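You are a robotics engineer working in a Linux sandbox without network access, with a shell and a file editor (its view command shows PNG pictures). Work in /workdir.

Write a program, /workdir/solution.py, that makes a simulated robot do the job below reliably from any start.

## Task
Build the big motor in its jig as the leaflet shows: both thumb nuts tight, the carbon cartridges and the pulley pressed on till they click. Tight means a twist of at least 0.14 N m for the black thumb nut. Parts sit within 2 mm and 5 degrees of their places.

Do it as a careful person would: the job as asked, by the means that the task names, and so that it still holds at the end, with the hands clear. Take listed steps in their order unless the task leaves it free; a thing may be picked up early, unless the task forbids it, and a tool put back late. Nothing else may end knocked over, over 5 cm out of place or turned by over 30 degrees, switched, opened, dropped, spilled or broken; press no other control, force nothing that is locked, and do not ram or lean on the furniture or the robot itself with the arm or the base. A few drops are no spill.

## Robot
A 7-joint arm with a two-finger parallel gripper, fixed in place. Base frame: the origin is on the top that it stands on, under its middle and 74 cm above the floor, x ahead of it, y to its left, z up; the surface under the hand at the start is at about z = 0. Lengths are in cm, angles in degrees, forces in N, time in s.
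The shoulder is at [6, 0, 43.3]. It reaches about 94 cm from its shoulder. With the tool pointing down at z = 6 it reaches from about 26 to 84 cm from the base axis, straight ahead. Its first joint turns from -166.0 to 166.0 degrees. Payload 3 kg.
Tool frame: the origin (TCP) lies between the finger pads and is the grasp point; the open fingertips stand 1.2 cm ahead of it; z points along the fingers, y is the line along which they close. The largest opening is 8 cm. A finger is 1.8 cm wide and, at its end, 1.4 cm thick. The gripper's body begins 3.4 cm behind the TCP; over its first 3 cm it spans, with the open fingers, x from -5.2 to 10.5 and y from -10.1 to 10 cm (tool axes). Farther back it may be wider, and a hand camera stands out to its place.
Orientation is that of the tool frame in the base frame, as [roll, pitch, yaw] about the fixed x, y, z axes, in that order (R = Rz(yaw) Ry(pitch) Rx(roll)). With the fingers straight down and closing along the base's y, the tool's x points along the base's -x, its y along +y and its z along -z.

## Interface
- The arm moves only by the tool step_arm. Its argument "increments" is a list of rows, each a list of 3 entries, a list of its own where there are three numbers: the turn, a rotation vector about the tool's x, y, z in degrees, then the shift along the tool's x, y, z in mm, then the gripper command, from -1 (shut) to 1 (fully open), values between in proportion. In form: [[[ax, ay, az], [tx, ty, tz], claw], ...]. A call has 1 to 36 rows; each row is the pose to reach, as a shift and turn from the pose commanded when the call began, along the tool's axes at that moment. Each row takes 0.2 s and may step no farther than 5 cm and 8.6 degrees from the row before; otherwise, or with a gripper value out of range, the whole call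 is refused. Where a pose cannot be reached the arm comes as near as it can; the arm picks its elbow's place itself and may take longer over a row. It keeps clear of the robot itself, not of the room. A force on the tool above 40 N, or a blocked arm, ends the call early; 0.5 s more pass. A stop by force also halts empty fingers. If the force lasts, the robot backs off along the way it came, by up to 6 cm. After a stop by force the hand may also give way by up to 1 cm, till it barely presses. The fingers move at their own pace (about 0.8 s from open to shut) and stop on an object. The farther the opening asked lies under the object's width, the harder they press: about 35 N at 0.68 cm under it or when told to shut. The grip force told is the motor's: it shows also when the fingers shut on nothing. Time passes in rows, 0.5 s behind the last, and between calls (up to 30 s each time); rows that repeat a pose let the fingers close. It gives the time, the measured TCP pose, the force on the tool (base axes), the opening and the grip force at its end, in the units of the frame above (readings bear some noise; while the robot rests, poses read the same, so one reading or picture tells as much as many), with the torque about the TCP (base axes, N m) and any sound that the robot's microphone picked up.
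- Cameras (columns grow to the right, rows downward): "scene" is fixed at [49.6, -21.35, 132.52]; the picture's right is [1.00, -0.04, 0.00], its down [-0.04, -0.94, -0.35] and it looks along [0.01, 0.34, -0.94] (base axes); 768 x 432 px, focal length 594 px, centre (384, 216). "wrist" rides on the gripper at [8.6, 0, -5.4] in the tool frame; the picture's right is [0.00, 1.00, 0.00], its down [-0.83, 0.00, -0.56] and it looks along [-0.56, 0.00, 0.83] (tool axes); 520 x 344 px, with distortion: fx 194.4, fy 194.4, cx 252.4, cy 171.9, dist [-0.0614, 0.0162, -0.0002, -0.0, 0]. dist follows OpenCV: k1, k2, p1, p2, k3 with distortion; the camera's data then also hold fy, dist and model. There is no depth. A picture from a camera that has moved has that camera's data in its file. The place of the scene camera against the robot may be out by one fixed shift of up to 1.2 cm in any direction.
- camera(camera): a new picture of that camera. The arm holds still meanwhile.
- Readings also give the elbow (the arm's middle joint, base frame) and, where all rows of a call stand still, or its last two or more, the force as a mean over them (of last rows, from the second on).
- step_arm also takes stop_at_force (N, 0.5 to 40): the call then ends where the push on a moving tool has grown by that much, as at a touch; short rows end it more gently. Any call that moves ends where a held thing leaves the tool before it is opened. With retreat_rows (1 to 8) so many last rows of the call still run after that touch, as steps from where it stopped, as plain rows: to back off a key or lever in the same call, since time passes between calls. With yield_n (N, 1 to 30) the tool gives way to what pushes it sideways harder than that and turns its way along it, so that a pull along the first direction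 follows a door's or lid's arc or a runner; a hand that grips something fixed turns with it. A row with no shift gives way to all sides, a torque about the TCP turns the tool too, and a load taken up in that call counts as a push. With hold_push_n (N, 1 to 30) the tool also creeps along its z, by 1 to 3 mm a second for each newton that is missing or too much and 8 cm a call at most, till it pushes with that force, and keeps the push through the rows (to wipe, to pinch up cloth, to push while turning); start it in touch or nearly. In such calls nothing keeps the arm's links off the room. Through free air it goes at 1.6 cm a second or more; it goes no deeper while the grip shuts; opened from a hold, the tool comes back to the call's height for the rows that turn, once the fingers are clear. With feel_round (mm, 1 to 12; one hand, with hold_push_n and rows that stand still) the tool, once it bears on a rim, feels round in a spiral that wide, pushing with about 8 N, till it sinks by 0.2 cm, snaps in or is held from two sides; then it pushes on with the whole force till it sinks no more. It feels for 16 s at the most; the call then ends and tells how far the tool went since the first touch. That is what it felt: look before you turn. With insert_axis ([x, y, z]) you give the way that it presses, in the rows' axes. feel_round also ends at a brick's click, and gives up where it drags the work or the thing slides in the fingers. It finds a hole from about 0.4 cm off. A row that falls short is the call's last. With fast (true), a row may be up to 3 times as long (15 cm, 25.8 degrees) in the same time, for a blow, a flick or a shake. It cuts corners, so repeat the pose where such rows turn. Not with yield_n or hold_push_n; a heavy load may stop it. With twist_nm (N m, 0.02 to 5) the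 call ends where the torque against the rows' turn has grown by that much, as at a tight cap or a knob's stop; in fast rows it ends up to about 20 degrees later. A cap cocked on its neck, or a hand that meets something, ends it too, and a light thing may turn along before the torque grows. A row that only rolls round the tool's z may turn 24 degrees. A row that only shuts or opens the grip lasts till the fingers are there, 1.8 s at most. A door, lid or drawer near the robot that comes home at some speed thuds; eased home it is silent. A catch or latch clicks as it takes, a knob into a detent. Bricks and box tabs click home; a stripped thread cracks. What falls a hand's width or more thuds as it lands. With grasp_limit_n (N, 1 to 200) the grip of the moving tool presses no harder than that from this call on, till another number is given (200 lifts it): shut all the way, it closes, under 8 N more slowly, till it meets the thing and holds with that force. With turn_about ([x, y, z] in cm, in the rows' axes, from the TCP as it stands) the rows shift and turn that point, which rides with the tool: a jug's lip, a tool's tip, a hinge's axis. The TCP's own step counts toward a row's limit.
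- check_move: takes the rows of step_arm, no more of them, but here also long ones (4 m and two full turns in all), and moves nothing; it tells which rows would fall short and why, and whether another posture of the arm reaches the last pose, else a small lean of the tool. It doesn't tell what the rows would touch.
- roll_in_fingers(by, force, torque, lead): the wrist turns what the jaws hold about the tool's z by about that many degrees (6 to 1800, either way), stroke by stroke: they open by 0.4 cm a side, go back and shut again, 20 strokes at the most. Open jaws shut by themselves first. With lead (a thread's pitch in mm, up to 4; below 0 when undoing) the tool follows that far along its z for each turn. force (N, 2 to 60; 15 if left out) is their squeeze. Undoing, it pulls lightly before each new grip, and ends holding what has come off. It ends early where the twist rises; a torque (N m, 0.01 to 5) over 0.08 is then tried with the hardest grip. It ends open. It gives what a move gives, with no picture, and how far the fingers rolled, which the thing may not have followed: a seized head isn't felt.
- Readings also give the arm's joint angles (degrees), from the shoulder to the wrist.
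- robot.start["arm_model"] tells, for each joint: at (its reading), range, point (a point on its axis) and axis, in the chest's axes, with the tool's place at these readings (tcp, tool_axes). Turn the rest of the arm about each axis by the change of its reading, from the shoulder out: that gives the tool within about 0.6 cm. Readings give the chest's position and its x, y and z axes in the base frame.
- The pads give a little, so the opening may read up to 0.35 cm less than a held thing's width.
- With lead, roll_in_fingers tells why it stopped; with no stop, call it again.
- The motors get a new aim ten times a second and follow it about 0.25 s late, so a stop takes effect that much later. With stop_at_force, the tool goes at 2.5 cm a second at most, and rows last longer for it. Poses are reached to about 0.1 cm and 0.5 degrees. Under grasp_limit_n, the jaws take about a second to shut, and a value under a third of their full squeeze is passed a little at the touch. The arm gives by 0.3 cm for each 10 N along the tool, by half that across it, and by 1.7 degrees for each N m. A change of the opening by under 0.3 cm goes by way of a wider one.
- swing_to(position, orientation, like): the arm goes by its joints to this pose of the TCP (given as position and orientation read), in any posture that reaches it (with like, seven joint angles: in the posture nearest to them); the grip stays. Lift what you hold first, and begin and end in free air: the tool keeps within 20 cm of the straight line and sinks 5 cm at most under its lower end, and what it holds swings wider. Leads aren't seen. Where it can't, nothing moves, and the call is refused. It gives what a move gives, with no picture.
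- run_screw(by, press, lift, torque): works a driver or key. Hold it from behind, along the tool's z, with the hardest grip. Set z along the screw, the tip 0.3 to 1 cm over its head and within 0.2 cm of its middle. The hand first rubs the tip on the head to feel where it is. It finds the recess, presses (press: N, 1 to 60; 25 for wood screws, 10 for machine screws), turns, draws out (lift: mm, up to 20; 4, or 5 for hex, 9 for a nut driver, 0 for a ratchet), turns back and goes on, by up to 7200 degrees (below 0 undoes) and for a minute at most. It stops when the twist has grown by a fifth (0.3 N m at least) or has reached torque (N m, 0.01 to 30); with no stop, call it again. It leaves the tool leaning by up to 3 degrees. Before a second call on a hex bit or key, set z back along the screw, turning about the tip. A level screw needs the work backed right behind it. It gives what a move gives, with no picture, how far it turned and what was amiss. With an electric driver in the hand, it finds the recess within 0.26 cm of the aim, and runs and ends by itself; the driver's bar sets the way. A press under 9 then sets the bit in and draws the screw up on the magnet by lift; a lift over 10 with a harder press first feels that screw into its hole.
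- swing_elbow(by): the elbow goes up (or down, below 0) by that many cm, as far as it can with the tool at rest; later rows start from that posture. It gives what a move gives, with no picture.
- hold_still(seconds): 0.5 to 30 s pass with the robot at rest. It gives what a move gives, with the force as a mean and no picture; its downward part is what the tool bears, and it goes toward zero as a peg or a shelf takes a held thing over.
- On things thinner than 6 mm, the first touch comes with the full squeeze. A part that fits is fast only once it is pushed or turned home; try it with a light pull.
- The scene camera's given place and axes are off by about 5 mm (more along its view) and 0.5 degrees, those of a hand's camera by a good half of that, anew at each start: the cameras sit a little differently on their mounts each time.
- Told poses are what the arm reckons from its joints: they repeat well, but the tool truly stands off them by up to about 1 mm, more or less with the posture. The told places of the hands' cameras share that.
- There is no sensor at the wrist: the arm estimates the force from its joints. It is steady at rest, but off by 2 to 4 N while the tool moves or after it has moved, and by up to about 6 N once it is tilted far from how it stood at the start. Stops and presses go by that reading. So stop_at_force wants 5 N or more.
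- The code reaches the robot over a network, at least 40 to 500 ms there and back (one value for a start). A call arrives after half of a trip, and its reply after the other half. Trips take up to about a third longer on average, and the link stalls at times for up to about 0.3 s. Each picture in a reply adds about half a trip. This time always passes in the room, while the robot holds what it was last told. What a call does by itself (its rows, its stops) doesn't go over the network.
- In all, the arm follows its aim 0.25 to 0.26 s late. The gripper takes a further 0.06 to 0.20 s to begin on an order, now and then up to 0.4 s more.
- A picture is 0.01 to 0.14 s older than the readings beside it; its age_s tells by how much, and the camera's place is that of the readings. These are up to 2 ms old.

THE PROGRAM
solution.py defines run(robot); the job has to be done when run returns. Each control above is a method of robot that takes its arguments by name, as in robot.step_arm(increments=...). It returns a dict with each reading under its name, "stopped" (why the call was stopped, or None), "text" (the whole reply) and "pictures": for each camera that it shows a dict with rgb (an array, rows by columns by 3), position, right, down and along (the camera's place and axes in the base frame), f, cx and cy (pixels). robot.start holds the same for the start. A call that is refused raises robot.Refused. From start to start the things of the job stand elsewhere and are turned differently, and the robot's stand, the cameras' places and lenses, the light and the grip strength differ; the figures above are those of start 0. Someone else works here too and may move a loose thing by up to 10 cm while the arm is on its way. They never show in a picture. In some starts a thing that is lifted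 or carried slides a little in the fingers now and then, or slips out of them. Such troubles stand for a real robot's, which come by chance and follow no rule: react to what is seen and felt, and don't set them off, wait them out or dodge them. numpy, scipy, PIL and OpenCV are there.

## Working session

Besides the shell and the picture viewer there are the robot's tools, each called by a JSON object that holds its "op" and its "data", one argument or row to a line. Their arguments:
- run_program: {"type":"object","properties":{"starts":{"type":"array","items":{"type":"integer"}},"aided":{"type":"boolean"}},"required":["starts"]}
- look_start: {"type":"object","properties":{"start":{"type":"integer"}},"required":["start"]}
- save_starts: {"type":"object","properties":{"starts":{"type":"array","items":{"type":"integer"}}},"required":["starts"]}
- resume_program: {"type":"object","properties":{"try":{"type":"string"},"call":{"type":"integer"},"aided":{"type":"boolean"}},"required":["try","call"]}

Start 0 reads:
t: 0.0
position: [48.56, 16.09, 35.36]
orientation: [-180.0, 0.0, 180.0]
wrist_force: [0.0, 0.0, 0.0]
ft_torque: [0.0, 0.0, 0.0]
grip_width: 8.0
gripper_force: 0.2
joint angles: [17.5, -9.8, 3.2, 142.1, 0.7, 47.6, 20.2]
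elbow: [8.52, 1.29, 75.8]
chest position: [-0.0, -0.0, 43.29]
chest axes: [[1.0, 0.0, 0.0], [0.0, 1.0, 0.0], [0.0, 0.0, 1.0]]
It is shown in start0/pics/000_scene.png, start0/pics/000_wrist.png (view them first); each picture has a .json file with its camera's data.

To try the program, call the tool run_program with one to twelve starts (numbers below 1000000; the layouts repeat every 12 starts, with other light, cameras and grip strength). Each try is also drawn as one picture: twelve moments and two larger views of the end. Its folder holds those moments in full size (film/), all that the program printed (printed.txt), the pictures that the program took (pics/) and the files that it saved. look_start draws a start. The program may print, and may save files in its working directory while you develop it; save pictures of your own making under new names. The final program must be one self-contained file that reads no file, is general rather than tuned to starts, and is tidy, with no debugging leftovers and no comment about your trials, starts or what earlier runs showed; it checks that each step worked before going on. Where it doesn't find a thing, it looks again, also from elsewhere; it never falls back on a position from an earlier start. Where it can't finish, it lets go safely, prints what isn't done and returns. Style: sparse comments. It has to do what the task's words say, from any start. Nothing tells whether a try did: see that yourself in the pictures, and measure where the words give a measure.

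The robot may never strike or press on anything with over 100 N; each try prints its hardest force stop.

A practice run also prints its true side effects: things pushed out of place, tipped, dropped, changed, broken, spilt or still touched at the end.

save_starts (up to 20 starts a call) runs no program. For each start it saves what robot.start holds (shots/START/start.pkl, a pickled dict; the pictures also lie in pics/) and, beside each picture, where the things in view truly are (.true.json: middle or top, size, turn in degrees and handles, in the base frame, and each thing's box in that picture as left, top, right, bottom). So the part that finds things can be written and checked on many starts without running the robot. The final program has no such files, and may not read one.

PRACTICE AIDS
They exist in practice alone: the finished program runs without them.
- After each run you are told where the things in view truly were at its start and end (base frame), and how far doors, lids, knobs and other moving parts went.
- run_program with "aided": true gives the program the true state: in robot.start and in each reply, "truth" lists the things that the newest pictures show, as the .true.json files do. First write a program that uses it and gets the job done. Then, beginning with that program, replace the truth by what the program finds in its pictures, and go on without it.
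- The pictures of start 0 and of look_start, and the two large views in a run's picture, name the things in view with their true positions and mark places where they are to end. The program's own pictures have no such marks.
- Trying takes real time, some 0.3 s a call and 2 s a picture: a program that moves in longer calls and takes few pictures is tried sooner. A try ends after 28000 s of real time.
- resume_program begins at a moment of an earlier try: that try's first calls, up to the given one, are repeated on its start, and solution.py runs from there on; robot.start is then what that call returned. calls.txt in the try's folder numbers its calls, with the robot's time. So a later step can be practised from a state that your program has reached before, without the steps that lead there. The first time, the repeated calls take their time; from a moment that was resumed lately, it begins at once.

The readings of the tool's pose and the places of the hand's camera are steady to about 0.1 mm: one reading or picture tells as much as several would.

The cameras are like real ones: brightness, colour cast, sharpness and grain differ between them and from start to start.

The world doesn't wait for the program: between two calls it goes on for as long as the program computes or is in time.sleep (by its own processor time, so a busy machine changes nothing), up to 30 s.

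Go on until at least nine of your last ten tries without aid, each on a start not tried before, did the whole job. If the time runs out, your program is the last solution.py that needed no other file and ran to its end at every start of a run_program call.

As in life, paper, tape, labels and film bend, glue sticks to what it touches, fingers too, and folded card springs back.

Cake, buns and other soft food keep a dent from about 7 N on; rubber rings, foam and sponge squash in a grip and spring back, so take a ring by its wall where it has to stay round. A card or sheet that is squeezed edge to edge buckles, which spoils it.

```bash
cd /workdir; ls -laR . | head -50; cat start0/pics/*.json; nproc; free -g; python3 -c "import cv2, scipy, numpy; print(cv2.__version__, scipy.__version__, numpy.__version__)"
```

```text
.:
total 16
drwxr-xr-x  4 agent agent 4096 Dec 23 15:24 .
drwxr-xr-x 22 root  root  4096 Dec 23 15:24 ..
drwxr-xr-x  2 agent agent 4096 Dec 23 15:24 pics
drwxr-xr-x  3 agent agent 4096 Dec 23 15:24 start0

./pics:
total 8
drwxr-xr-x 2 agent agent 4096 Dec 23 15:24 .
drwxr-xr-x 4 agent agent 4096 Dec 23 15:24 ..

./start0:
total 12
drwxr-xr-x 3 agent agent 4096 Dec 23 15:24 .
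drwxr-xr-x 4 agent agent 4096 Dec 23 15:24 ..
drwxr-xr-x 2 agent agent 4096 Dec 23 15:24 pics

./start0/pics:
total 704
drwxr-xr-x 2 agent agent   4096 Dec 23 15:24 .
drwxr-xr-x 3 agent agent   4096 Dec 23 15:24 ..
-rw-r--r-- 1 agent agent    193 Jan  1  1970 000_scene.json
-rw-r--r-- 1 agent agent 437878 Jan  1  1970 000_scene.png
-rw-r--r-- 1 agent agent    269 Jan  1  1970 000_wrist.json
-rw-r--r-- 1 agent agent 264271 Jan  1  1970 000_wrist.png
{"position": [49.6, -21.35, 132.52], "right": [0.9992, -0.04, 0.0], "down": [-0.0375, -0.9378, -0.3453], "along": [0.0138, 0.345, -0.9385], "f": 593.5, "cx": 384.0, "cy": 216.0, "age_s": 0.047}{"position": [40.0, 15.99, 40.77], "right": [0.0008, 1.0, 0.0003], "down": [0.8267, -0.0009, 0.5627], "along": [0.5627, -0.0002, -0.8267], "f": 194.4, "cx": 252.4, "cy": 171.9, "fy": 194.4, "dist": [-0.0614, 0.0162, -0.0002, -0.0, 0], "model": "radial", "age_s": 0.039}2
               total        used        free      shared  buff/cache   available
Mem:               3           0           3           0           0           3
Swap:              0           0           0
4.12.0 1.16.1 2.3.5
```

View /workdir/start0/pics/000_scene.png

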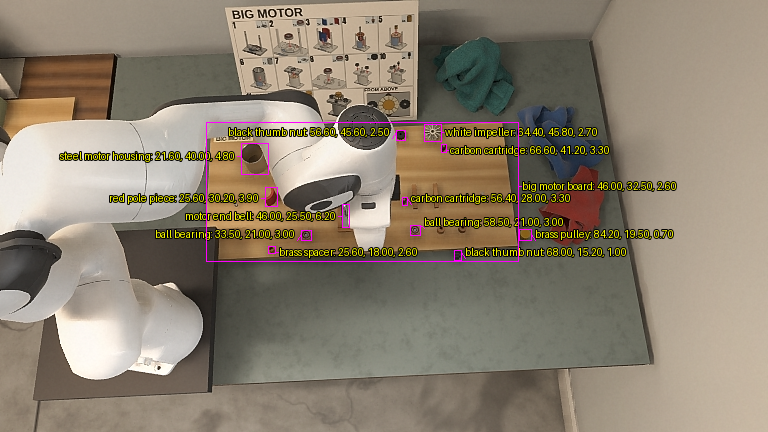

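View /workdir/start0/pics/000_wrist.png

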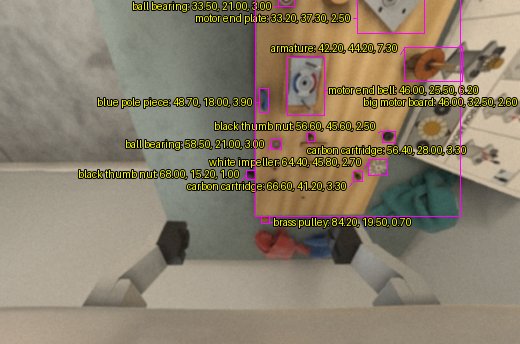

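{"op": "save_starts", "data": {
  "starts": [0,1,2,3,4,5,6,7,8,9,10,11]
}}

```text
shots/0: start.pkl, pics/000_scene.true.json, pics/000_wrist.true.json
shots/1: start.pkl, pics/000_scene.true.json, pics/000_wrist.true.json
shots/2: start.pkl, pics/000_scene.true.json, pics/000_wrist.true.json
shots/3: start.pkl, pics/000_scene.true.json, pics/000_wrist.true.json
shots/4: start.pkl, pics/000_scene.true.json, pics/000_wrist.true.json
shots/5: start.pkl, pics/000_scene.true.json, pics/000_wrist.true.json
shots/6: start.pkl, pics/000_scene.true.json, pics/000_wrist.true.json
shots/7: start.pkl, pics/000_scene.true.json, pics/000_wrist.true.json
shots/8: start.pkl, pics/000_scene.true.json, pics/000_wrist.true.json
shots/9: start.pkl, pics/000_scene.true.json, pics/000_wrist.true.json
shots/10: start.pkl, pics/000_scene.true.json, pics/000_wrist.true.json
shots/11: start.pkl, pics/000_scene.true.json, pics/000_wrist.true.json
```

```bash
cd /workdir; ls -R shots/0; cat shots/0/pics/000_scene.true.json; echo; cat shots/0/pics/000_wrist.true.json; echo; python3 -c "
import pickle
d=pickle.load(open('shots/0/start.pkl','rb'))
for k,v in d.items():
    if k=='pictures':
        for c,p in v.items(): print(c,{a:(b if a!='rgb' else b.shape) for a,b in p.items()})
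    else: print(k,v)
"
```

```text
shots/0:
pics
start.pkl

shots/0/pics:
000_scene.json
000_scene.png
000_scene.true.json
000_wrist.json
000_wrist.png
000_wrist.true.json
{"time_s": 0.0, "things": [{"name": "red pole piece", "centre": [25.6, 30.2, 3.9], "size": [3.7, 1.3, 4.2], "yaw": -120.0, "tilt": 0, "foot_top_z": [1.8, 6.0], "box": [265, 187, 277, 206]}, {"name": "blue pole piece", "centre": [48.7, 18.0, 3.9], "size": [3.7, 1.3, 4.2], "yaw": -173.0, "tilt": 0, "foot_top_z": [1.8, 6.0]}, {"name": "ball bearing", "centre": [33.5, 21.0, 3.0], "size": [2.3, 2.1, 0.7], "yaw": 0.0, "tilt": 0, "foot_top_z": [2.6, 3.3], "box": [301, 230, 311, 240]}, {"name": "ball bearing", "centre": [58.5, 21.0, 3.0], "size": [2.3, 2.1, 0.7], "yaw": 0.0, "tilt": 0, "foot_top_z": [2.6, 3.3], "box": [410, 225, 420, 235]}, {"name": "armature", "centre": [42.2, 44.2, 7.3], "size": [4.5, 4.5, 10.9], "yaw": -89.0, "tilt": 0, "foot_top_z": [1.8, 12.7]}, {"name": "steel motor housing", "centre": [21.6, 40.0, 4.8], "size": [5.3, 5.3, 6.0], "yaw": 43.0, "tilt": 0, "foot_top_z": [1.8, 7.8], "box": [241, 143, 268, 174]}, {"name": "brass spacer", "centre": [25.6, 18.0, 2.6], "size": [1.3, 1.3, 1.6], "yaw": -11.0, "tilt": 0, "foot_top_z": [1.8, 3.4], "box": [268, 246, 275, 253]}, {"name": "motor end plate", "centre": [33.2, 37.3, 2.5], "size": [8.6, 5.4, 1.4], "yaw": 56.0, "tilt": 0, "foot_top_z": [1.8, 3.2]}, {"name": "white impeller", "centre": [64.4, 45.8, 2.7], "size": [4.3, 4.3, 1.8], "yaw": -91.0, "tilt": 0, "foot_top_z": [1.8, 3.6], "box": [424, 124, 441, 141]}, {"name": "black thumb nut", "centre": [68.0, 15.2, 1.0], "size": [2.1, 2.1, 1.4], "yaw": -94.0, "tilt": 90, "foot_top_z": [-0.4, 2.3], "box": [454, 250, 461, 260]}, {"name": "black thumb nut", "centre": [56.6, 45.6, 2.5], "size": [2.1, 2.1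, 1.4], "yaw": -115.0, "tilt": 0, "foot_top_z": [1.8, 3.2], "box": [396, 130, 405, 140]}, {"name": "carbon cartridge", "centre": [56.4, 28.0, 3.3], "size": [1.2, 1.2, 3.0], "yaw": -33.0, "tilt": 0, "foot_top_z": [1.8, 4.8], "box": [402, 197, 407, 205]}, {"name": "carbon cartridge", "centre": [66.6, 41.2, 3.3], "size": [1.2, 1.2, 3.0], "yaw": -4.0, "tilt": 0, "foot_top_z": [1.8, 4.8], "box": [441, 144, 446, 152]}, {"name": "brass pulley", "centre": [84.2, 19.5, 0.7], "size": [2.4, 2.4, 1.4], "yaw": -113.0, "tilt": 0, "foot_top_z": [0.0, 1.4], "box": [519, 229, 531, 240]}, {"name": "motor end bell", "centre": [46.0, 25.5, 6.2], "size": [8.4, 5.6, 8.8], "yaw": 0.0, "tilt": 0, "foot_top_z": [1.8, 10.6], "box": [342, 204, 349, 227]}, {"name": "big motor board", "centre": [46.0, 32.5, 2.6], "size": [72.0, 32.0, 5.2], "yaw": 0.0, "tilt": 0, "foot_top_z": [0.0, 5.2], "box": [206, 122, 518, 261]}]}
{"time_s": 0.0, "things": [{"name": "red pole piece", "centre": [25.6, 30.2, 3.9], "size": [3.7, 1.3, 4.2], "yaw": -120.0, "tilt": 0, "foot_top_z": [1.8, 6.0]}, {"name": "blue pole piece", "centre": [48.7, 18.0, 3.9], "size": [3.7, 1.3, 4.2], "yaw": -173.0, "tilt": 0, "foot_top_z": [1.8, 6.0], "box": [259, 88, 268, 112]}, {"name": "ball bearing", "centre": [33.5, 21.0, 3.0], "size": [2.3, 2.1, 0.7], "yaw": 0.0, "tilt": 0, "foot_top_z": [2.6, 3.3], "box": [278, -10, 294, 6]}, {"name": "ball bearing", "centre": [58.5, 21.0, 3.0], "size": [2.3, 2.1, 0.7], "yaw": 0.0, "tilt": 0, "foot_top_z": [2.6, 3.3], "box": [271, 139, 281, 149]}, {"name": "armature", "centre": [42.2, 44.2, 7.3], "size": [4.5, 4.5, 10.9], "yaw": -89.0, "tilt": 0, "foot_top_z": [1.8, 12.7], "box": [404, 47, 462, 81]}, {"name": "steel motor housing", "centre": [21.6, 40.0, 4.8], "size": [5.3, 5.3, 6.0], "yaw": 43.0, "tilt":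 0, "foot_top_z": [1.8, 7.8]}, {"name": "brass spacer", "centre": [25.6, 18.0, 2.6], "size": [1.3, 1.3, 1.6], "yaw": -11.0, "tilt": 0, "foot_top_z": [1.8, 3.4]}, {"name": "motor end plate", "centre": [33.2, 37.3, 2.5], "size": [8.6, 5.4, 1.4], "yaw": 56.0, "tilt": 0, "foot_top_z": [1.8, 3.2], "box": [357, -8, 424, 33]}, {"name": "white impeller", "centre": [64.4, 45.8, 2.7], "size": [4.3, 4.3, 1.8], "yaw": -91.0, "tilt": 0, "foot_top_z": [1.8, 3.6], "box": [368, 159, 387, 175]}, {"name": "black thumb nut", "centre": [68.0, 15.2, 1.0], "size": [2.1, 2.1, 1.4], "yaw": -94.0, "tilt": 90, "foot_top_z": [-0.4, 2.3], "box": [246, 170, 255, 179]}, {"name": "black thumb nut", "centre": [56.6, 45.6, 2.5], "size": [2.1, 2.1, 1.4], "yaw": -115.0, "tilt": 0, "foot_top_z": [1.8, 3.2], "box": [382, 131, 395, 142]}, {"name": "carbon cartridge", "centre": [56.4, 28.0, 3.3], "size": [1.2, 1.2, 3.0], "yaw": -33.0, "tilt": 0, "foot_top_z": [1.8, 4.8], "box": [307, 132, 314, 141]}, {"name": "carbon cartridge", "centre": [66.6, 41.2, 3.3], "size": [1.2, 1.2, 3.0], "yaw": -4.0, "tilt": 0, "foot_top_z": [1.8, 4.8], "box": [353, 171, 362, 181]}, {"name": "brass pulley", "centre": [84.2, 19.5, 0.7], "size": [2.4, 2.4, 1.4], "yaw": -113.0, "tilt": 0, "foot_top_z": [0.0, 1.4], "box": [261, 216, 269, 223]}, {"name": "motor end bell", "centre": [46.0, 25.5, 6.2], "size": [8.4, 5.6, 8.8], "yaw": 0.0, "tilt": 0, "foot_top_z": [1.8, 10.6], "box": [287, 57, 324, 115]}, {"name": "big motor board", "centre": [46.0, 32.5, 2.6], "size": [72.0, 32.0, 5.2], "yaw": 0.0, "tilt": 0, "foot_top_z": [0.0, 5.2], "box": [255, -10, 460, 216]}]}
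stopped None
text t: 0.0
position: [48.56, 16.09, 35.36]
orientation: [-180.0, 0.0, 180.0]
wrist_force: [0.0, 0.0, 0.0]
ft_torque: [0.0, 0.0, 0.0]
grip_width: 8.0
gripper_force: 0.2
joint angles: [17.5, -9.8, 3.2, 142.1, 0.7, 47.6, 20.2]
elbow: [8.52, 1.29, 75.8]
chest position: [-0.0, -0.0, 43.29]
chest axes: [[1.0, 0.0, 0.0], [0.0, 1.0, 0.0], [0.0, 0.0, 1.0]]
t 0.0
position [48.56, 16.09, 35.36]
orientation [-180.0, 0.0, 180.0]
wrist_force [0.0, 0.0, 0.0]
ft_torque [0.0, 0.0, 0.0]
grip_width 8.0
gripper_force 0.2
joint angles [17.5, -9.8, 3.2, 142.1, 0.7, 47.6, 20.2]
elbow [8.52, 1.29, 75.8]
chest position [-0.0, -0.0, 43.29]
chest axes [[1.0, 0.0, 0.0], [0.0, 1.0, 0.0], [0.0, 0.0, 1.0]]
scene {'position': array([ 49.6 , -21.35, 132.52]), 'right': array([ 0.9992, -0.04  ,  0.    ]), 'down': array([-0.0375, -0.9378, -0.3453]), 'along': array([ 0.0138,  0.345 , -0.9385]), 'f': 593.5, 'cx': 384.0, 'cy': 216.0, 'age_s': 0.047, 'rgb': (432, 768, 3)}
wrist {'position': array([40.  , 15.99, 40.77]), 'right': array([8.e-04, 1.e+00, 3.e-04]), 'down': array([ 0.8267, -0.0009,  0.5627]), 'along': array([ 5.627e-01, -2.000e-04, -8.267e-01]), 'f': 194.4, 'cx': 252.4, 'cy': 171.9, 'fy': 194.4, 'dist': array([-0.0614,  0.0162, -0.0002, -0.    ,  0.    ]), 'model': 'radial', 'age_s': 0.039, 'rgb': (344, 520, 3)}
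arm_model {'at': [17.51, -9.77, 3.17, 142.15, 0.74, 47.61, 20.17], 'range': [[-164.0, 164.0], [-99.0, 99.0], [-164.0, 164.0], [6.0, 174.0], [-164.0, 164.0], [-33.0, 179.0], [-209.0, 119.0]], 'point': [[6.0, 0.0, 0.0], [6.0, 0.0, 0.0], [0.89, -1.61, 31.15], [8.49, 1.26, 32.54], [40.3, 13.04, 12.75], [40.3, 13.04, 12.75], [48.57, 16.07, 2.05]], 'axis': [[0.0, 0.0, 1.0], [-0.3009, 0.9537, 0.0], [-0.1618, -0.0511, 0.9855], [-0.3524, 0.9358, -0.0094], [0.6934, 0.2543, -0.6742], [-0.3442, 0.9389, 0.0002], [-0.0001, 0.0002, -1.0]], 'slides': [False, False, False, False, False, False, False], 'tcp': [48.56, 16.08, -7.95], 'tool_axes': [[-1.0, 0.0007, 0.0001], [0.0007, 1.0, 0.0002], [-0.0001, 0.0002, -1.0]]}
```

```bash
cd /workdir; python3 -c "
import json,pickle
for s in range(12):
    d=pickle.load(open(f'shots/{s}/start.pkl','rb'))
    print('---',s,d['position'],d['orientation'],d['chest position'],d['pictures']['scene']['position'],d['pictures']['scene']['f'],d['pictures']['wrist']['f'],d['pictures']['wrist']['position'])
    for t in json.load(open(f'shots/{s}/pics/000_scene.true.json'))['things']:
        print('  ',t['name'],t['centre'],t['size'],t['yaw'],t['tilt'],t['foot_top_z'])
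"
python3 -c "
import cv2,pickle,numpy as np
ims=[pickle.load(open(f'/workdir/shots/{s}/start.pkl','rb'))['pictures']['scene']['rgb'] for s in range(12)]
for k in range(3):
    m=np.vstack([np.hstack(ims[4*k+2*i:4*k+2*i+2]) for i in range(2)])
    cv2.imwrite(f'/workdir/pics/m{k}.png',m[:,:,::-1])
"
```

```text
--- 0 [48.56, 16.09, 35.36] [-180.0, 0.0, 180.0] [-0.0, -0.0, 43.29] [ 49.6  -21.35 132.52] 593.5 194.4 [40.   15.99 40.77]
   red pole piece [25.6, 30.2, 3.9] [3.7, 1.3, 4.2] -120.0 0 [1.8, 6.0]
   blue pole piece [48.7, 18.0, 3.9] [3.7, 1.3, 4.2] -173.0 0 [1.8, 6.0]
   ball bearing [33.5, 21.0, 3.0] [2.3, 2.1, 0.7] 0.0 0 [2.6, 3.3]
   ball bearing [58.5, 21.0, 3.0] [2.3, 2.1, 0.7] 0.0 0 [2.6, 3.3]
   armature [42.2, 44.2, 7.3] [4.5, 4.5, 10.9] -89.0 0 [1.8, 12.7]
   steel motor housing [21.6, 40.0, 4.8] [5.3, 5.3, 6.0] 43.0 0 [1.8, 7.8]
   brass spacer [25.6, 18.0, 2.6] [1.3, 1.3, 1.6] -11.0 0 [1.8, 3.4]
   motor end plate [33.2, 37.3, 2.5] [8.6, 5.4, 1.4] 56.0 0 [1.8, 3.2]
   white impeller [64.4, 45.8, 2.7] [4.3, 4.3, 1.8] -91.0 0 [1.8, 3.6]
   black thumb nut [68.0, 15.2, 1.0] [2.1, 2.1, 1.4] -94.0 90 [-0.4, 2.3]
   black thumb nut [56.6, 45.6, 2.5] [2.1, 2.1, 1.4] -115.0 0 [1.8, 3.2]
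   carbon cartridge [56.4, 28.0, 3.3] [1.2, 1.2, 3.0] -33.0 0 [1.8, 4.8]
   carbon cartridge [66.6, 41.2, 3.3] [1.2, 1.2, 3.0] -4.0 0 [1.8, 4.8]
   brass pulley [84.2, 19.5, 0.7] [2.4, 2.4, 1.4] -113.0 0 [0.0, 1.4]
   motor end bell [46.0, 25.5, 6.2] [8.4, 5.6, 8.8] 0.0 0 [1.8, 10.6]
   big motor board [46.0, 32.5, 2.6] [72.0, 32.0, 5.2] 0.0 0 [0.0, 5.2]
--- 1 [47.25, -9.13, 29.73] [180.0, 0.0, 180.0] [-0.0, -0.01, 43.31] [ 43.37   0.99 101.89] 511.4 194.4 [38.66 -9.06 35.15]
   red pole piece [47.3, 7.0, 0.6] [3.7, 1.3, 4.2] -3.0 90 [0.0, 1.3]
   ball bearing [33.5, 16.0, 3.0] [2.3, 2.1, 0.7] 0.0 0 [2.6, 3.3]
   ball bearing [58.5, 16.0, 3.0] [2.3, 2.1, 0.7] 0.0 0 [2.6, 3.3]
   armature [27.9, 33.4, 7.3] [4.5, 4.5, 10.9] -147.0 0 [1.8, 12.7]
   steel motor housing [34.5, 8.1, 3.0] [5.3, 5.3, 6.0] 43.0 0 [0.0, 6.0]
   brass spacer [37.9, 25.3, 2.6] [1.3, 1.3, 1.6] -167.0 0 [1.8, 3.4]
   motor end plate [49.0, 33.5, 2.5] [8.6, 5.4, 1.4] 165.0 0 [1.8, 3.2]
   white impeller [57.3, 8.5, 0.9] [4.3, 4.3, 1.8] 135.0 0 [0.0, 1.8]
   black thumb nut [56.5, 40.7, 2.5] [2.1, 2.1, 1.4] 79.0 0 [1.8, 3.2]
   black thumb nut [79.5, 24.2, 2.5] [2.1, 2.1, 1.4] 32.0 0 [1.8, 3.2]
   carbon cartridge [40.8, 27.8, 3.3] [1.2, 1.2, 3.0] 142.0 0 [1.8, 4.8]
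   carbon cartridge [55.7, 22.3, 3.3] [1.2, 1.2, 3.0] 23.0 0 [1.8, 4.8]
   brass pulley [73.9, 36.4, 2.5] [2.4, 2.4, 1.4] 97.0 0 [1.8, 3.2]
   motor end bell [46.0, 20.5, 6.2] [8.4, 5.6, 8.8] 0.0 0 [1.8, 10.6]
--- 2 [45.72, -23.84, 29.54] [-180.0, 0.0, 179.9] [-0.0, -0.01, 43.28] [ 48.    -7.37 103.83] 460.5 194.4 [ 37.17 -23.73  34.96]
   red pole piece [43.2, 25.4, 3.9] [3.7, 1.3, 4.2] -3.0 0 [1.8, 6.0]
   blue pole piece [20.2, 28.5, 3.9] [3.7, 1.3, 4.2] 142.0 0 [1.8, 6.0]
   ball bearing [38.5, 11.0, 3.0] [2.3, 2.1, 0.7] 0.0 0 [2.6, 3.3]
   ball bearing [63.5, 11.0, 3.0] [2.3, 2.1, 0.7] 0.0 0 [2.6, 3.3]
   armature [63.0, 4.5, 5.5] [4.5, 4.5, 10.9] 79.0 0 [0.0, 10.9]
   steel motor housing [30.2, 11.4, 4.8] [5.3, 5.3, 6.0] -44.0 0 [1.8, 7.8]
   brass spacer [50.7, 3.4, 0.8] [1.3, 1.3, 1.6] 82.0 0 [0.0, 1.6]
   motor end plate [59.6, 28.9, 2.5] [8.6, 5.4, 1.4] 2.0 0 [1.8, 3.2]
   white impeller [74.8, 14.3, 2.7] [4.3, 4.3, 1.8] -41.0 0 [1.8, 3.6]
   black thumb nut [42.0, 3.5, 0.7] [2.1, 2.1, 1.4] -108.0 0 [0.0, 1.4]
   black thumb nut [86.8, 14.4, 2.5] [2.1, 2.1, 1.4] -23.0 0 [1.8, 3.2]
   carbon cartridge [48.4, 9.5, 3.3] [1.2, 1.2, 3.0] 78.0 0 [1.8, 4.8]
   carbon cartridge [58.0, 9.1, 3.3] [1.2, 1.2, 3.0] -105.0 0 [1.8, 4.8]
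   brass pulley [46.5, 4.1, 0.7] [2.4, 2.4, 1.4] 10.0 0 [0.0, 1.4]
--- 3 [46.13, 15.05, 35.8] [180.0, 0.0, -180.0] [-0.01, 0.01, 43.3] [ 77.73  -1.23 103.57] 489.6 194.4 [37.47 15.17 41.23]
   red pole piece [37.9, 7.4, 2.1] [3.7, 1.3, 4.2] 147.0 0 [0.0, 4.2]
   blue pole piece [32.8, 30.1, 3.9] [3.7, 1.3, 4.2] 62.0 0 [1.8, 6.0]
   ball bearing [38.5, 16.0, 3.0] [2.3, 2.1, 0.7] 0.0 0 [2.6, 3.3]
   ball bearing [63.5, 16.0, 3.0] [2.3, 2.1, 0.7] 0.0 0 [2.6, 3.3]
   steel motor housing [40.8, 34.7, 4.8] [5.3, 5.3, 6.0] 82.0 0 [1.8, 7.8]
   motor end plate [78.7, 37.7, 2.5] [8.6, 5.4, 1.4] 46.0 0 [1.8, 3.2]
   white impeller [86.6, 23.2, 2.7] [4.3, 4.3, 1.8] 145.0 0 [1.8, 3.6]
   black thumb nut [71.9, 19.0, 2.5] [2.1, 2.1, 1.4] 42.0 0 [1.8, 3.2]
   black thumb nut [85.0, 13.2, 2.5] [2.1, 2.1, 1.4] -2.0 0 [1.8, 3.2]
   carbon cartridge [50.4, 15.2, 3.3] [1.2, 1.2, 3.0] 156.0 0 [1.8, 4.8]
   carbon cartridge [80.1, 22.8, 3.3] [1.2, 1.2, 3.0] 96.0 0 [1.8, 4.8]
   brass pulley [50.7, 7.6, 0.7] [2.4, 2.4, 1.4] 43.0 0 [0.0, 1.4]
   motor end bell [51.0, 20.5, 6.2] [8.4, 5.6, 8.8] 0.0 0 [1.8, 10.6]
   big motor board [51.0, 27.5, 2.6] [72.0, 32.0, 5.2] 0.0 0 [0.0, 5.2]
--- 4 [38.99, 37.81, 31.82] [-180.0, 0.0, -180.0] [0.01, 0.0, 43.29] [ 52.4  -13.28  94.66] 548.8 194.4 [30.39 37.91 37.24]
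   red pole piece [31.8, 19.7, 3.9] [3.7, 1.3, 4.2] -21.0 0 [1.8, 6.0]
   blue pole piece [24.9, 30.7, 3.9] [3.7, 1.3, 4.2] 24.0 0 [1.8, 6.0]
   ball bearing [38.5, 16.0, 3.0] [2.3, 2.1, 0.7] 0.0 0 [2.6, 3.3]
   ball bearing [63.5, 16.0, 3.0] [2.3, 2.1, 0.7] 0.0 0 [2.6, 3.3]
   armature [37.6, 30.5, 7.3] [4.5, 4.5, 10.9] -155.0 0 [1.8, 12.7]
   steel motor housing [33.0, 8.8, 3.0] [5.3, 5.3, 6.0] 174.0 0 [0.0, 6.0]
   brass spacer [45.3, 34.5, 2.6] [1.3, 1.3, 1.6] 123.0 0 [1.8, 3.4]
   motor end plate [63.9, 33.8, 2.5] [8.6, 5.4, 1.4] -87.0 0 [1.8, 3.2]
   white impeller [54.7, 9.2, 0.9] [4.3, 4.3, 1.8] -18.0 0 [0.0, 1.8]
   black thumb nut [47.1, 29.9, 2.5] [2.1, 2.1, 1.4] -150.0 0 [1.8, 3.2]
   black thumb nut [78.4, 7.9, 0.7] [2.1, 2.1, 1.4] -158.0 180 [0.0, 1.4]
   carbon cartridge [52.1, 33.5, 3.3] [1.2, 1.2, 3.0] -130.0 0 [1.8, 4.8]
   carbon cartridge [76.0, 35.5, 3.3] [1.2, 1.2, 3.0] 30.0 0 [1.8, 4.8]
   brass pulley [80.8, 33.0, 2.5] [2.4, 2.4, 1.4] 18.0 0 [1.8, 3.2]
   leaflet [45.0, 55.5, 13.3] [42.0, 19.3, 26.5] 0.0 0 [0.0, 26.5]
   big motor board [51.0, 27.5, 2.6] [72.0, 32.0, 5.2] 0.0 0 [0.0, 5.2]
--- 5 [47.45, -2.54, 33.1] [180.0, -0.1, -180.0] [0.01, -0.0, 43.31] [ 29.25   8.84 100.74] 593.5 194.4 [38.88 -2.59 38.53]
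   red pole piece [23.4, 25.8, 3.9] [3.7, 1.3, 4.2] 45.0 0 [1.8, 6.0]
   blue pole piece [43.4, 39.1, 3.9] [3.7, 1.3, 4.2] 117.0 0 [1.8, 6.0]
   ball bearing [38.5, 21.0, 3.0] [2.3, 2.1, 0.7] 0.0 0 [2.6, 3.3]
   ball bearing [63.5, 21.0, 3.0] [2.3, 2.1, 0.7] 0.0 0 [2.6, 3.3]
   armature [27.0, 16.9, 7.3] [4.5, 4.5, 10.9] 72.0 0 [1.8, 12.7]
   steel motor housing [21.9, 37.0, 4.8] [5.3, 5.3, 6.0] 98.0 0 [1.8, 7.8]
   brass spacer [51.9, 19.3, 2.6] [1.3, 1.3, 1.6] 164.0 0 [1.8, 3.4]
   motor end plate [73.0, 30.4, 2.5] [8.6, 5.4, 1.4] -93.0 0 [1.8, 3.2]
   white impeller [86.9, 20.5, 2.7] [4.3, 4.3, 1.8] -168.0 0 [1.8, 3.6]
   black thumb nut [56.5, 39.9, 2.5] [2.1, 2.1, 1.4] 61.0 0 [1.8, 3.2]
   black thumb nut [56.2, 34.5, 2.5] [2.1, 2.1, 1.4] -4.0 0 [1.8, 3.2]
   carbon cartridge [49.2, 44.8, 3.3] [1.2, 1.2, 3.0] 46.0 0 [1.8, 4.8]
   carbon cartridge [47.4, 37.2, 3.3] [1.2, 1.2, 3.0] 138.0 0 [1.8, 4.8]
   brass pulley [56.2, 16.8, 2.5] [2.4, 2.4, 1.4] 71.0 0 [1.8, 3.2]
   motor end bell [51.0, 25.5, 6.2] [8.4, 5.6, 8.8] 0.0 0 [1.8, 10.6]
--- 6 [32.42, 30.87, 33.86] [180.0, -0.1, 179.8] [0.01, -0.02, 43.29] [ 72.36   7.54 100.29] 471.3 194.4 [23.78 31.   39.29]
   red pole piece [64.6, 15.0, 2.1] [3.7, 1.3, 4.2] -47.0 0 [0.0, 4.2]
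   blue pole piece [22.1, 11.5, 0.6] [3.7, 1.3, 4.2] -15.0 90 [-0.4, 1.7]
   ball bearing [38.5, 21.0, 3.0] [2.3, 2.1, 0.7] 0.0 0 [2.6, 3.3]
   ball bearing [63.5, 21.0, 3.0] [2.3, 2.1, 0.7] 0.0 0 [2.6, 3.3]
   armature [39.3, 13.5, 5.5] [4.5, 4.5, 10.9] -167.0 0 [0.0, 10.9]
   steel motor housing [56.9, 11.3, 2.6] [5.3, 5.3, 6.0] 0.0 90 [-0.5, 5.7]
   brass spacer [17.4, 35.5, 2.6] [1.3, 1.3, 1.6] 18.0 0 [1.8, 3.4]
   motor end plate [39.8, 35.7, 2.5] [8.6, 5.4, 1.4] -172.0 0 [1.8, 3.2]
   white impeller [73.9, 45.5, 2.7] [4.3, 4.3, 1.8] 17.0 0 [1.8, 3.6]
   black thumb nut [51.6, 33.8, 2.5] [2.1, 2.1, 1.4] 0.0 0 [1.8, 3.2]
   black thumb nut [81.7, 15.1, 0.7] [2.1, 2.1, 1.4] 4.0 0 [0.0, 1.4]
   carbon cartridge [53.7, 39.6, 3.3] [1.2, 1.2, 3.0] 74.0 0 [1.8, 4.8]
   carbon cartridge [66.4, 31.8, 3.3] [1.2, 1.2, 3.0] 127.0 0 [1.8, 4.8]
   brass pulley [58.4, 35.6, 2.5] [2.4, 2.4, 1.4] 169.0 0 [1.8, 3.2]
   motor end bell [51.0, 25.5, 6.2] [8.4, 5.6, 8.8] 0.0 0 [1.8, 10.6]
   big motor board [51.0, 32.5, 2.6] [72.0, 32.0, 5.2] 0.0 0 [0.0, 5.2]
--- 7 [35.48, 30.14, 30.42] [-180.0, 0.0, 179.9] [-0.01, 0.0, 43.31] [ 80.43  -7.02 127.88] 593.5 194.4 [26.76 30.19 35.85]
   red pole piece [18.1, 28.8, 3.9] [3.7, 1.3, 4.2] -62.0 0 [1.8, 6.0]
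   blue pole piece [32.2, 14.0, 2.1] [3.7, 1.3, 4.2] 136.0 0 [0.0, 4.2]
   ball bearing [38.5, 21.0, 3.0] [2.3, 2.1, 0.7] 0.0 0 [2.6, 3.3]
   ball bearing [63.5, 21.0, 3.0] [2.3, 2.1, 0.7] 0.0 0 [2.6, 3.3]
   armature [23.8, 24.6, 7.3] [4.5, 4.5, 10.9] 177.0 0 [1.8, 12.7]
   steel motor housing [46.7, 39.1, 4.8] [5.3, 5.3, 6.0] 135.0 0 [1.8, 7.8]
   brass spacer [40.9, 39.7, 2.6] [1.3, 1.3, 1.6] -77.0 0 [1.8, 3.4]
   motor end plate [72.7, 39.4, 2.5] [8.6, 5.4, 1.4] -55.0 0 [1.8, 3.2]
   white impeller [74.0, 11.2, 0.9] [4.3, 4.3, 1.8] -83.0 0 [0.0, 1.8]
   black thumb nut [73.7, 25.3, 2.5] [2.1, 2.1, 1.4] -70.0 0 [1.8, 3.2]
   black thumb nut [64.7, 41.7, 2.5] [2.1, 2.1, 1.4] 74.0 0 [1.8, 3.2]
   carbon cartridge [59.6, 24.9, 3.3] [1.2, 1.2, 3.0] -119.0 0 [1.8, 4.8]
   carbon cartridge [80.8, 36.9, 3.3] [1.2, 1.2, 3.0] -170.0 0 [1.8, 4.8]
   brass pulley [57.4, 12.9, 0.7] [2.4, 2.4, 1.4] -147.0 0 [0.0, 1.4]
   motor end bell [51.0, 25.5, 6.2] [8.4, 5.6, 8.8] 0.0 0 [1.8, 10.6]
   big motor board [51.0, 32.5, 2.6] [72.0, 32.0, 5.2] 0.0 0 [0.0, 5.2]
--- 8 [44.29, -19.83, 33.45] [-180.0, 0.0, 180.0] [-0.02, 0.01, 43.29] [ 53.06 -74.22  82.52] 485.9 194.4 [ 35.61 -19.88  38.9 ]
   red pole piece [29.5, -6.9, 1.5] [3.7, 1.3, 4.2] -134.0 90 [-0.2, 3.2]
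   blue pole piece [45.0, -19.5, 3.9] [3.7, 1.3, 4.2] 179.0 0 [1.8, 6.0]
   ball bearing [35.0, -5.3, 3.0] [2.3, 2.1, 0.7] -45.0 0 [2.6, 3.3]
   ball bearing [52.7, -23.0, 3.0] [2.3, 2.1, 0.7] -45.0 0 [2.6, 3.3]
   armature [29.5, 20.2, 7.3] [4.5, 4.5, 10.9] -140.0 0 [1.8, 12.7]
   steel motor housing [41.3, 9.9, 4.8] [5.3, 5.3, 6.0] -2.0 0 [1.8, 7.8]
   brass spacer [28.1, 7.3, 2.6] [1.3, 1.3, 1.6] -140.0 0 [1.8, 3.4]
   motor end plate [58.1, -9.4, 2.5] [8.6, 5.4, 1.4] -135.0 0 [1.8, 3.2]
   white impeller [52.3, -4.7, 2.7] [4.3, 4.3, 1.8] -27.0 0 [1.8, 3.6]
   black thumb nut [62.3, -38.4, 2.5] [2.1, 2.1, 1.4] -136.0 0 [1.8, 3.2]
   black thumb nut [68.7, -2.1, 2.5] [2.1, 2.1, 1.4] -22.0 0 [1.8, 3.2]
   carbon cartridge [64.1, -11.8, 3.3] [1.2, 1.2, 3.0] -151.0 0 [1.8, 4.8]
   carbon cartridge [76.2, -26.2, 3.3] [1.2, 1.2, 3.0] 13.0 0 [1.8, 4.8]
   brass pulley [78.1, -34.2, 0.7] [2.4, 2.4, 1.4] -40.0 0 [0.0, 1.4]
   motor end bell [47.0, -11.0, 6.2] [8.4, 5.6, 8.8] -45.0 0 [1.8, 10.6]
   big motor board [52.0, -6.0, 2.6] [72.0, 32.0, 5.2] -45.0 0 [0.0, 5.2]
--- 9 [52.02, -3.82, 36.17] [180.0, -0.1, -179.9] [0.0, -0.0, 43.3] [ 17.3  -23.15  97.42] 475.0 194.4 [43.28 -3.78 41.6 ]
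   red pole piece [26.7, 8.8, 3.9] [3.7, 1.3, 4.2] -70.0 0 [1.8, 6.0]
   blue pole piece [42.6, -1.0, 3.9] [3.7, 1.3, 4.2] 55.0 0 [1.8, 6.0]
   ball bearing [35.0, -5.3, 3.0] [2.3, 2.1, 0.7] -45.0 0 [2.6, 3.3]
   ball bearing [52.7, -23.0, 3.0] [2.3, 2.1, 0.7] -45.0 0 [2.6, 3.3]
   armature [40.3, 11.7, 7.3] [4.5, 4.5, 10.9] 117.0 0 [1.8, 12.7]
   steel motor housing [54.3, -1.8, 4.8] [5.3, 5.3, 6.0] 45.0 0 [1.8, 7.8]
   brass spacer [30.0, 19.7, 2.6] [1.3, 1.3, 1.6] 140.0 0 [1.8, 3.4]
   motor end plate [69.6, -26.7, 3.1] [8.6, 5.4, 1.4] -59.0 8 [1.8, 4.3]
   white impeller [42.5, -17.2, 2.7] [4.3, 4.3, 1.8] 74.0 0 [1.8, 3.6]
   black thumb nut [75.1, -32.7, 2.5] [2.1, 2.1, 1.4] 163.0 0 [1.8, 3.2]
   black thumb nut [54.4, -37.8, 0.7] [2.1, 2.1, 1.4] -75.0 0 [0.0, 1.4]
   carbon cartridge [54.7, -14.3, 3.3] [1.2, 1.2, 3.0] -159.0 0 [1.8, 4.8]
   carbon cartridge [57.6, -23.2, 3.3] [1.2, 1.2, 3.0] 77.0 0 [1.8, 4.8]
   brass pulley [79.7, -21.0, 2.5] [2.4, 2.4, 1.4] -40.0 0 [1.8, 3.2]
   motor end bell [47.0, -11.0, 6.2] [8.4, 5.6, 8.8] -45.0 0 [1.8, 10.6]
   big motor board [52.0, -6.0, 2.6] [72.0, 32.0, 5.2] -45.0 0 [0.0, 5.2]
--- 10 [34.17, 34.44, 27.8] [-180.0, 0.0, 180.0] [0.02, -0.01, 43.29] [84.48  3.49 99.68] 565.2 194.4 [25.6  34.51 33.22]
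   red pole piece [26.0, 36.7, 3.9] [3.7, 1.3, 4.2] -11.0 0 [1.8, 6.0]
   blue pole piece [26.2, 29.0, 3.9] [3.7, 1.3, 4.2] -167.0 0 [1.8, 6.0]
   ball bearing [33.5, 21.0, 3.0] [2.3, 2.1, 0.7] 0.0 0 [2.6, 3.3]
   ball bearing [58.5, 21.0, 3.0] [2.3, 2.1, 0.7] 0.0 0 [2.6, 3.3]
   armature [35.7, 39.9, 7.3] [4.5, 4.5, 10.9] 95.0 0 [1.8, 12.7]
   steel motor housing [48.9, 42.9, 4.8] [5.3, 5.3, 6.0] -63.0 0 [1.8, 7.8]
   brass spacer [37.3, 27.6, 2.6] [1.3, 1.3, 1.6] -67.0 0 [1.8, 3.4]
   motor end plate [72.3, 34.7, 2.5] [8.6, 5.4, 1.4] 88.0 0 [1.8, 3.2]
   white impeller [46.4, 31.9, 2.7] [4.3, 4.3, 1.8] 176.0 0 [1.8, 3.6]
   black thumb nut [61.0, 17.4, 2.5] [2.1, 2.1, 1.4] -103.0 0 [1.8, 3.2]
   black thumb nut [84.4, 22.7, 0.7] [2.1, 2.1, 1.4] -156.0 0 [0.0, 1.4]
   carbon cartridge [41.9, 43.3, 3.3] [1.2, 1.2, 3.0] -68.0 0 [1.8, 4.8]
   carbon cartridge [80.3, 20.7, 3.3] [1.2, 1.2, 3.0] -162.0 0 [1.8, 4.8]
   brass pulley [67.3, 15.1, 0.7] [2.4, 2.4, 1.4] -116.0 0 [0.0, 1.4]
   motor end bell [46.0, 25.5, 6.2] [8.4, 5.6, 8.8] 0.0 0 [1.8, 10.6]
   big motor board [46.0, 32.5, 2.6] [72.0, 32.0, 5.2] 0.0 0 [0.0, 5.2]
--- 11 [33.68, 42.29, 34.26] [-179.9, 0.0, -180.0] [-0.0, 0.01, 43.31] [ 48.42 -14.12 135.07] 593.5 194.4 [25.14 42.39 39.67]
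   red pole piece [28.6, 12.0, 3.9] [3.7, 1.3, 4.2] 6.0 0 [1.8, 6.0]
   blue pole piece [38.3, 28.6, 3.9] [3.7, 1.3, 4.2] 143.0 0 [1.8, 6.0]
   ball bearing [38.5, 11.0, 3.0] [2.3, 2.1, 0.7] 0.0 0 [2.6, 3.3]
   ball bearing [63.5, 11.0, 3.0] [2.3, 2.1, 0.7] 0.0 0 [2.6, 3.3]
   armature [33.2, 0.3, 2.2] [4.5, 4.5, 10.9] 140.0 77 [-1.6, 6.0]
   steel motor housing [26.7, 22.3, 4.8] [5.3, 5.3, 6.0] -124.0 0 [1.8, 7.8]
   brass spacer [19.1, 25.6, 2.6] [1.3, 1.3, 1.6] 127.0 0 [1.8, 3.4]
   motor end plate [56.3, 33.8, 2.5] [8.6, 5.4, 1.4] 176.0 0 [1.8, 3.2]
   white impeller [86.9, 18.1, 2.7] [4.3, 4.3, 1.8] -127.0 0 [1.8, 3.6]
   black thumb nut [58.9, 14.9, 2.5] [2.1, 2.1, 1.4] 36.0 0 [1.8, 3.2]
   black thumb nut [45.9, 4.9, 0.7] [2.1, 2.1, 1.4] -64.0 0 [0.0, 1.4]
   carbon cartridge [44.2, 12.7, 3.3] [1.2, 1.2, 3.0] 1.0 0 [1.8, 4.8]
   carbon cartridge [78.3, 23.4, 3.3] [1.2, 1.2, 3.0] -98.0 0 [1.8, 4.8]
   brass pulley [63.3, 4.1, 0.7] [2.4, 2.4, 1.4] 167.0 0 [0.0, 1.4]
   leaflet [40.6, 50.6, 13.3] [42.0, 19.3, 26.5] 2.0 0 [0.0, 26.5]
   big motor board [51.0, 22.5, 2.6] [72.0, 32.0, 5.2] 0.0 0 [0.0, 5.2]
```

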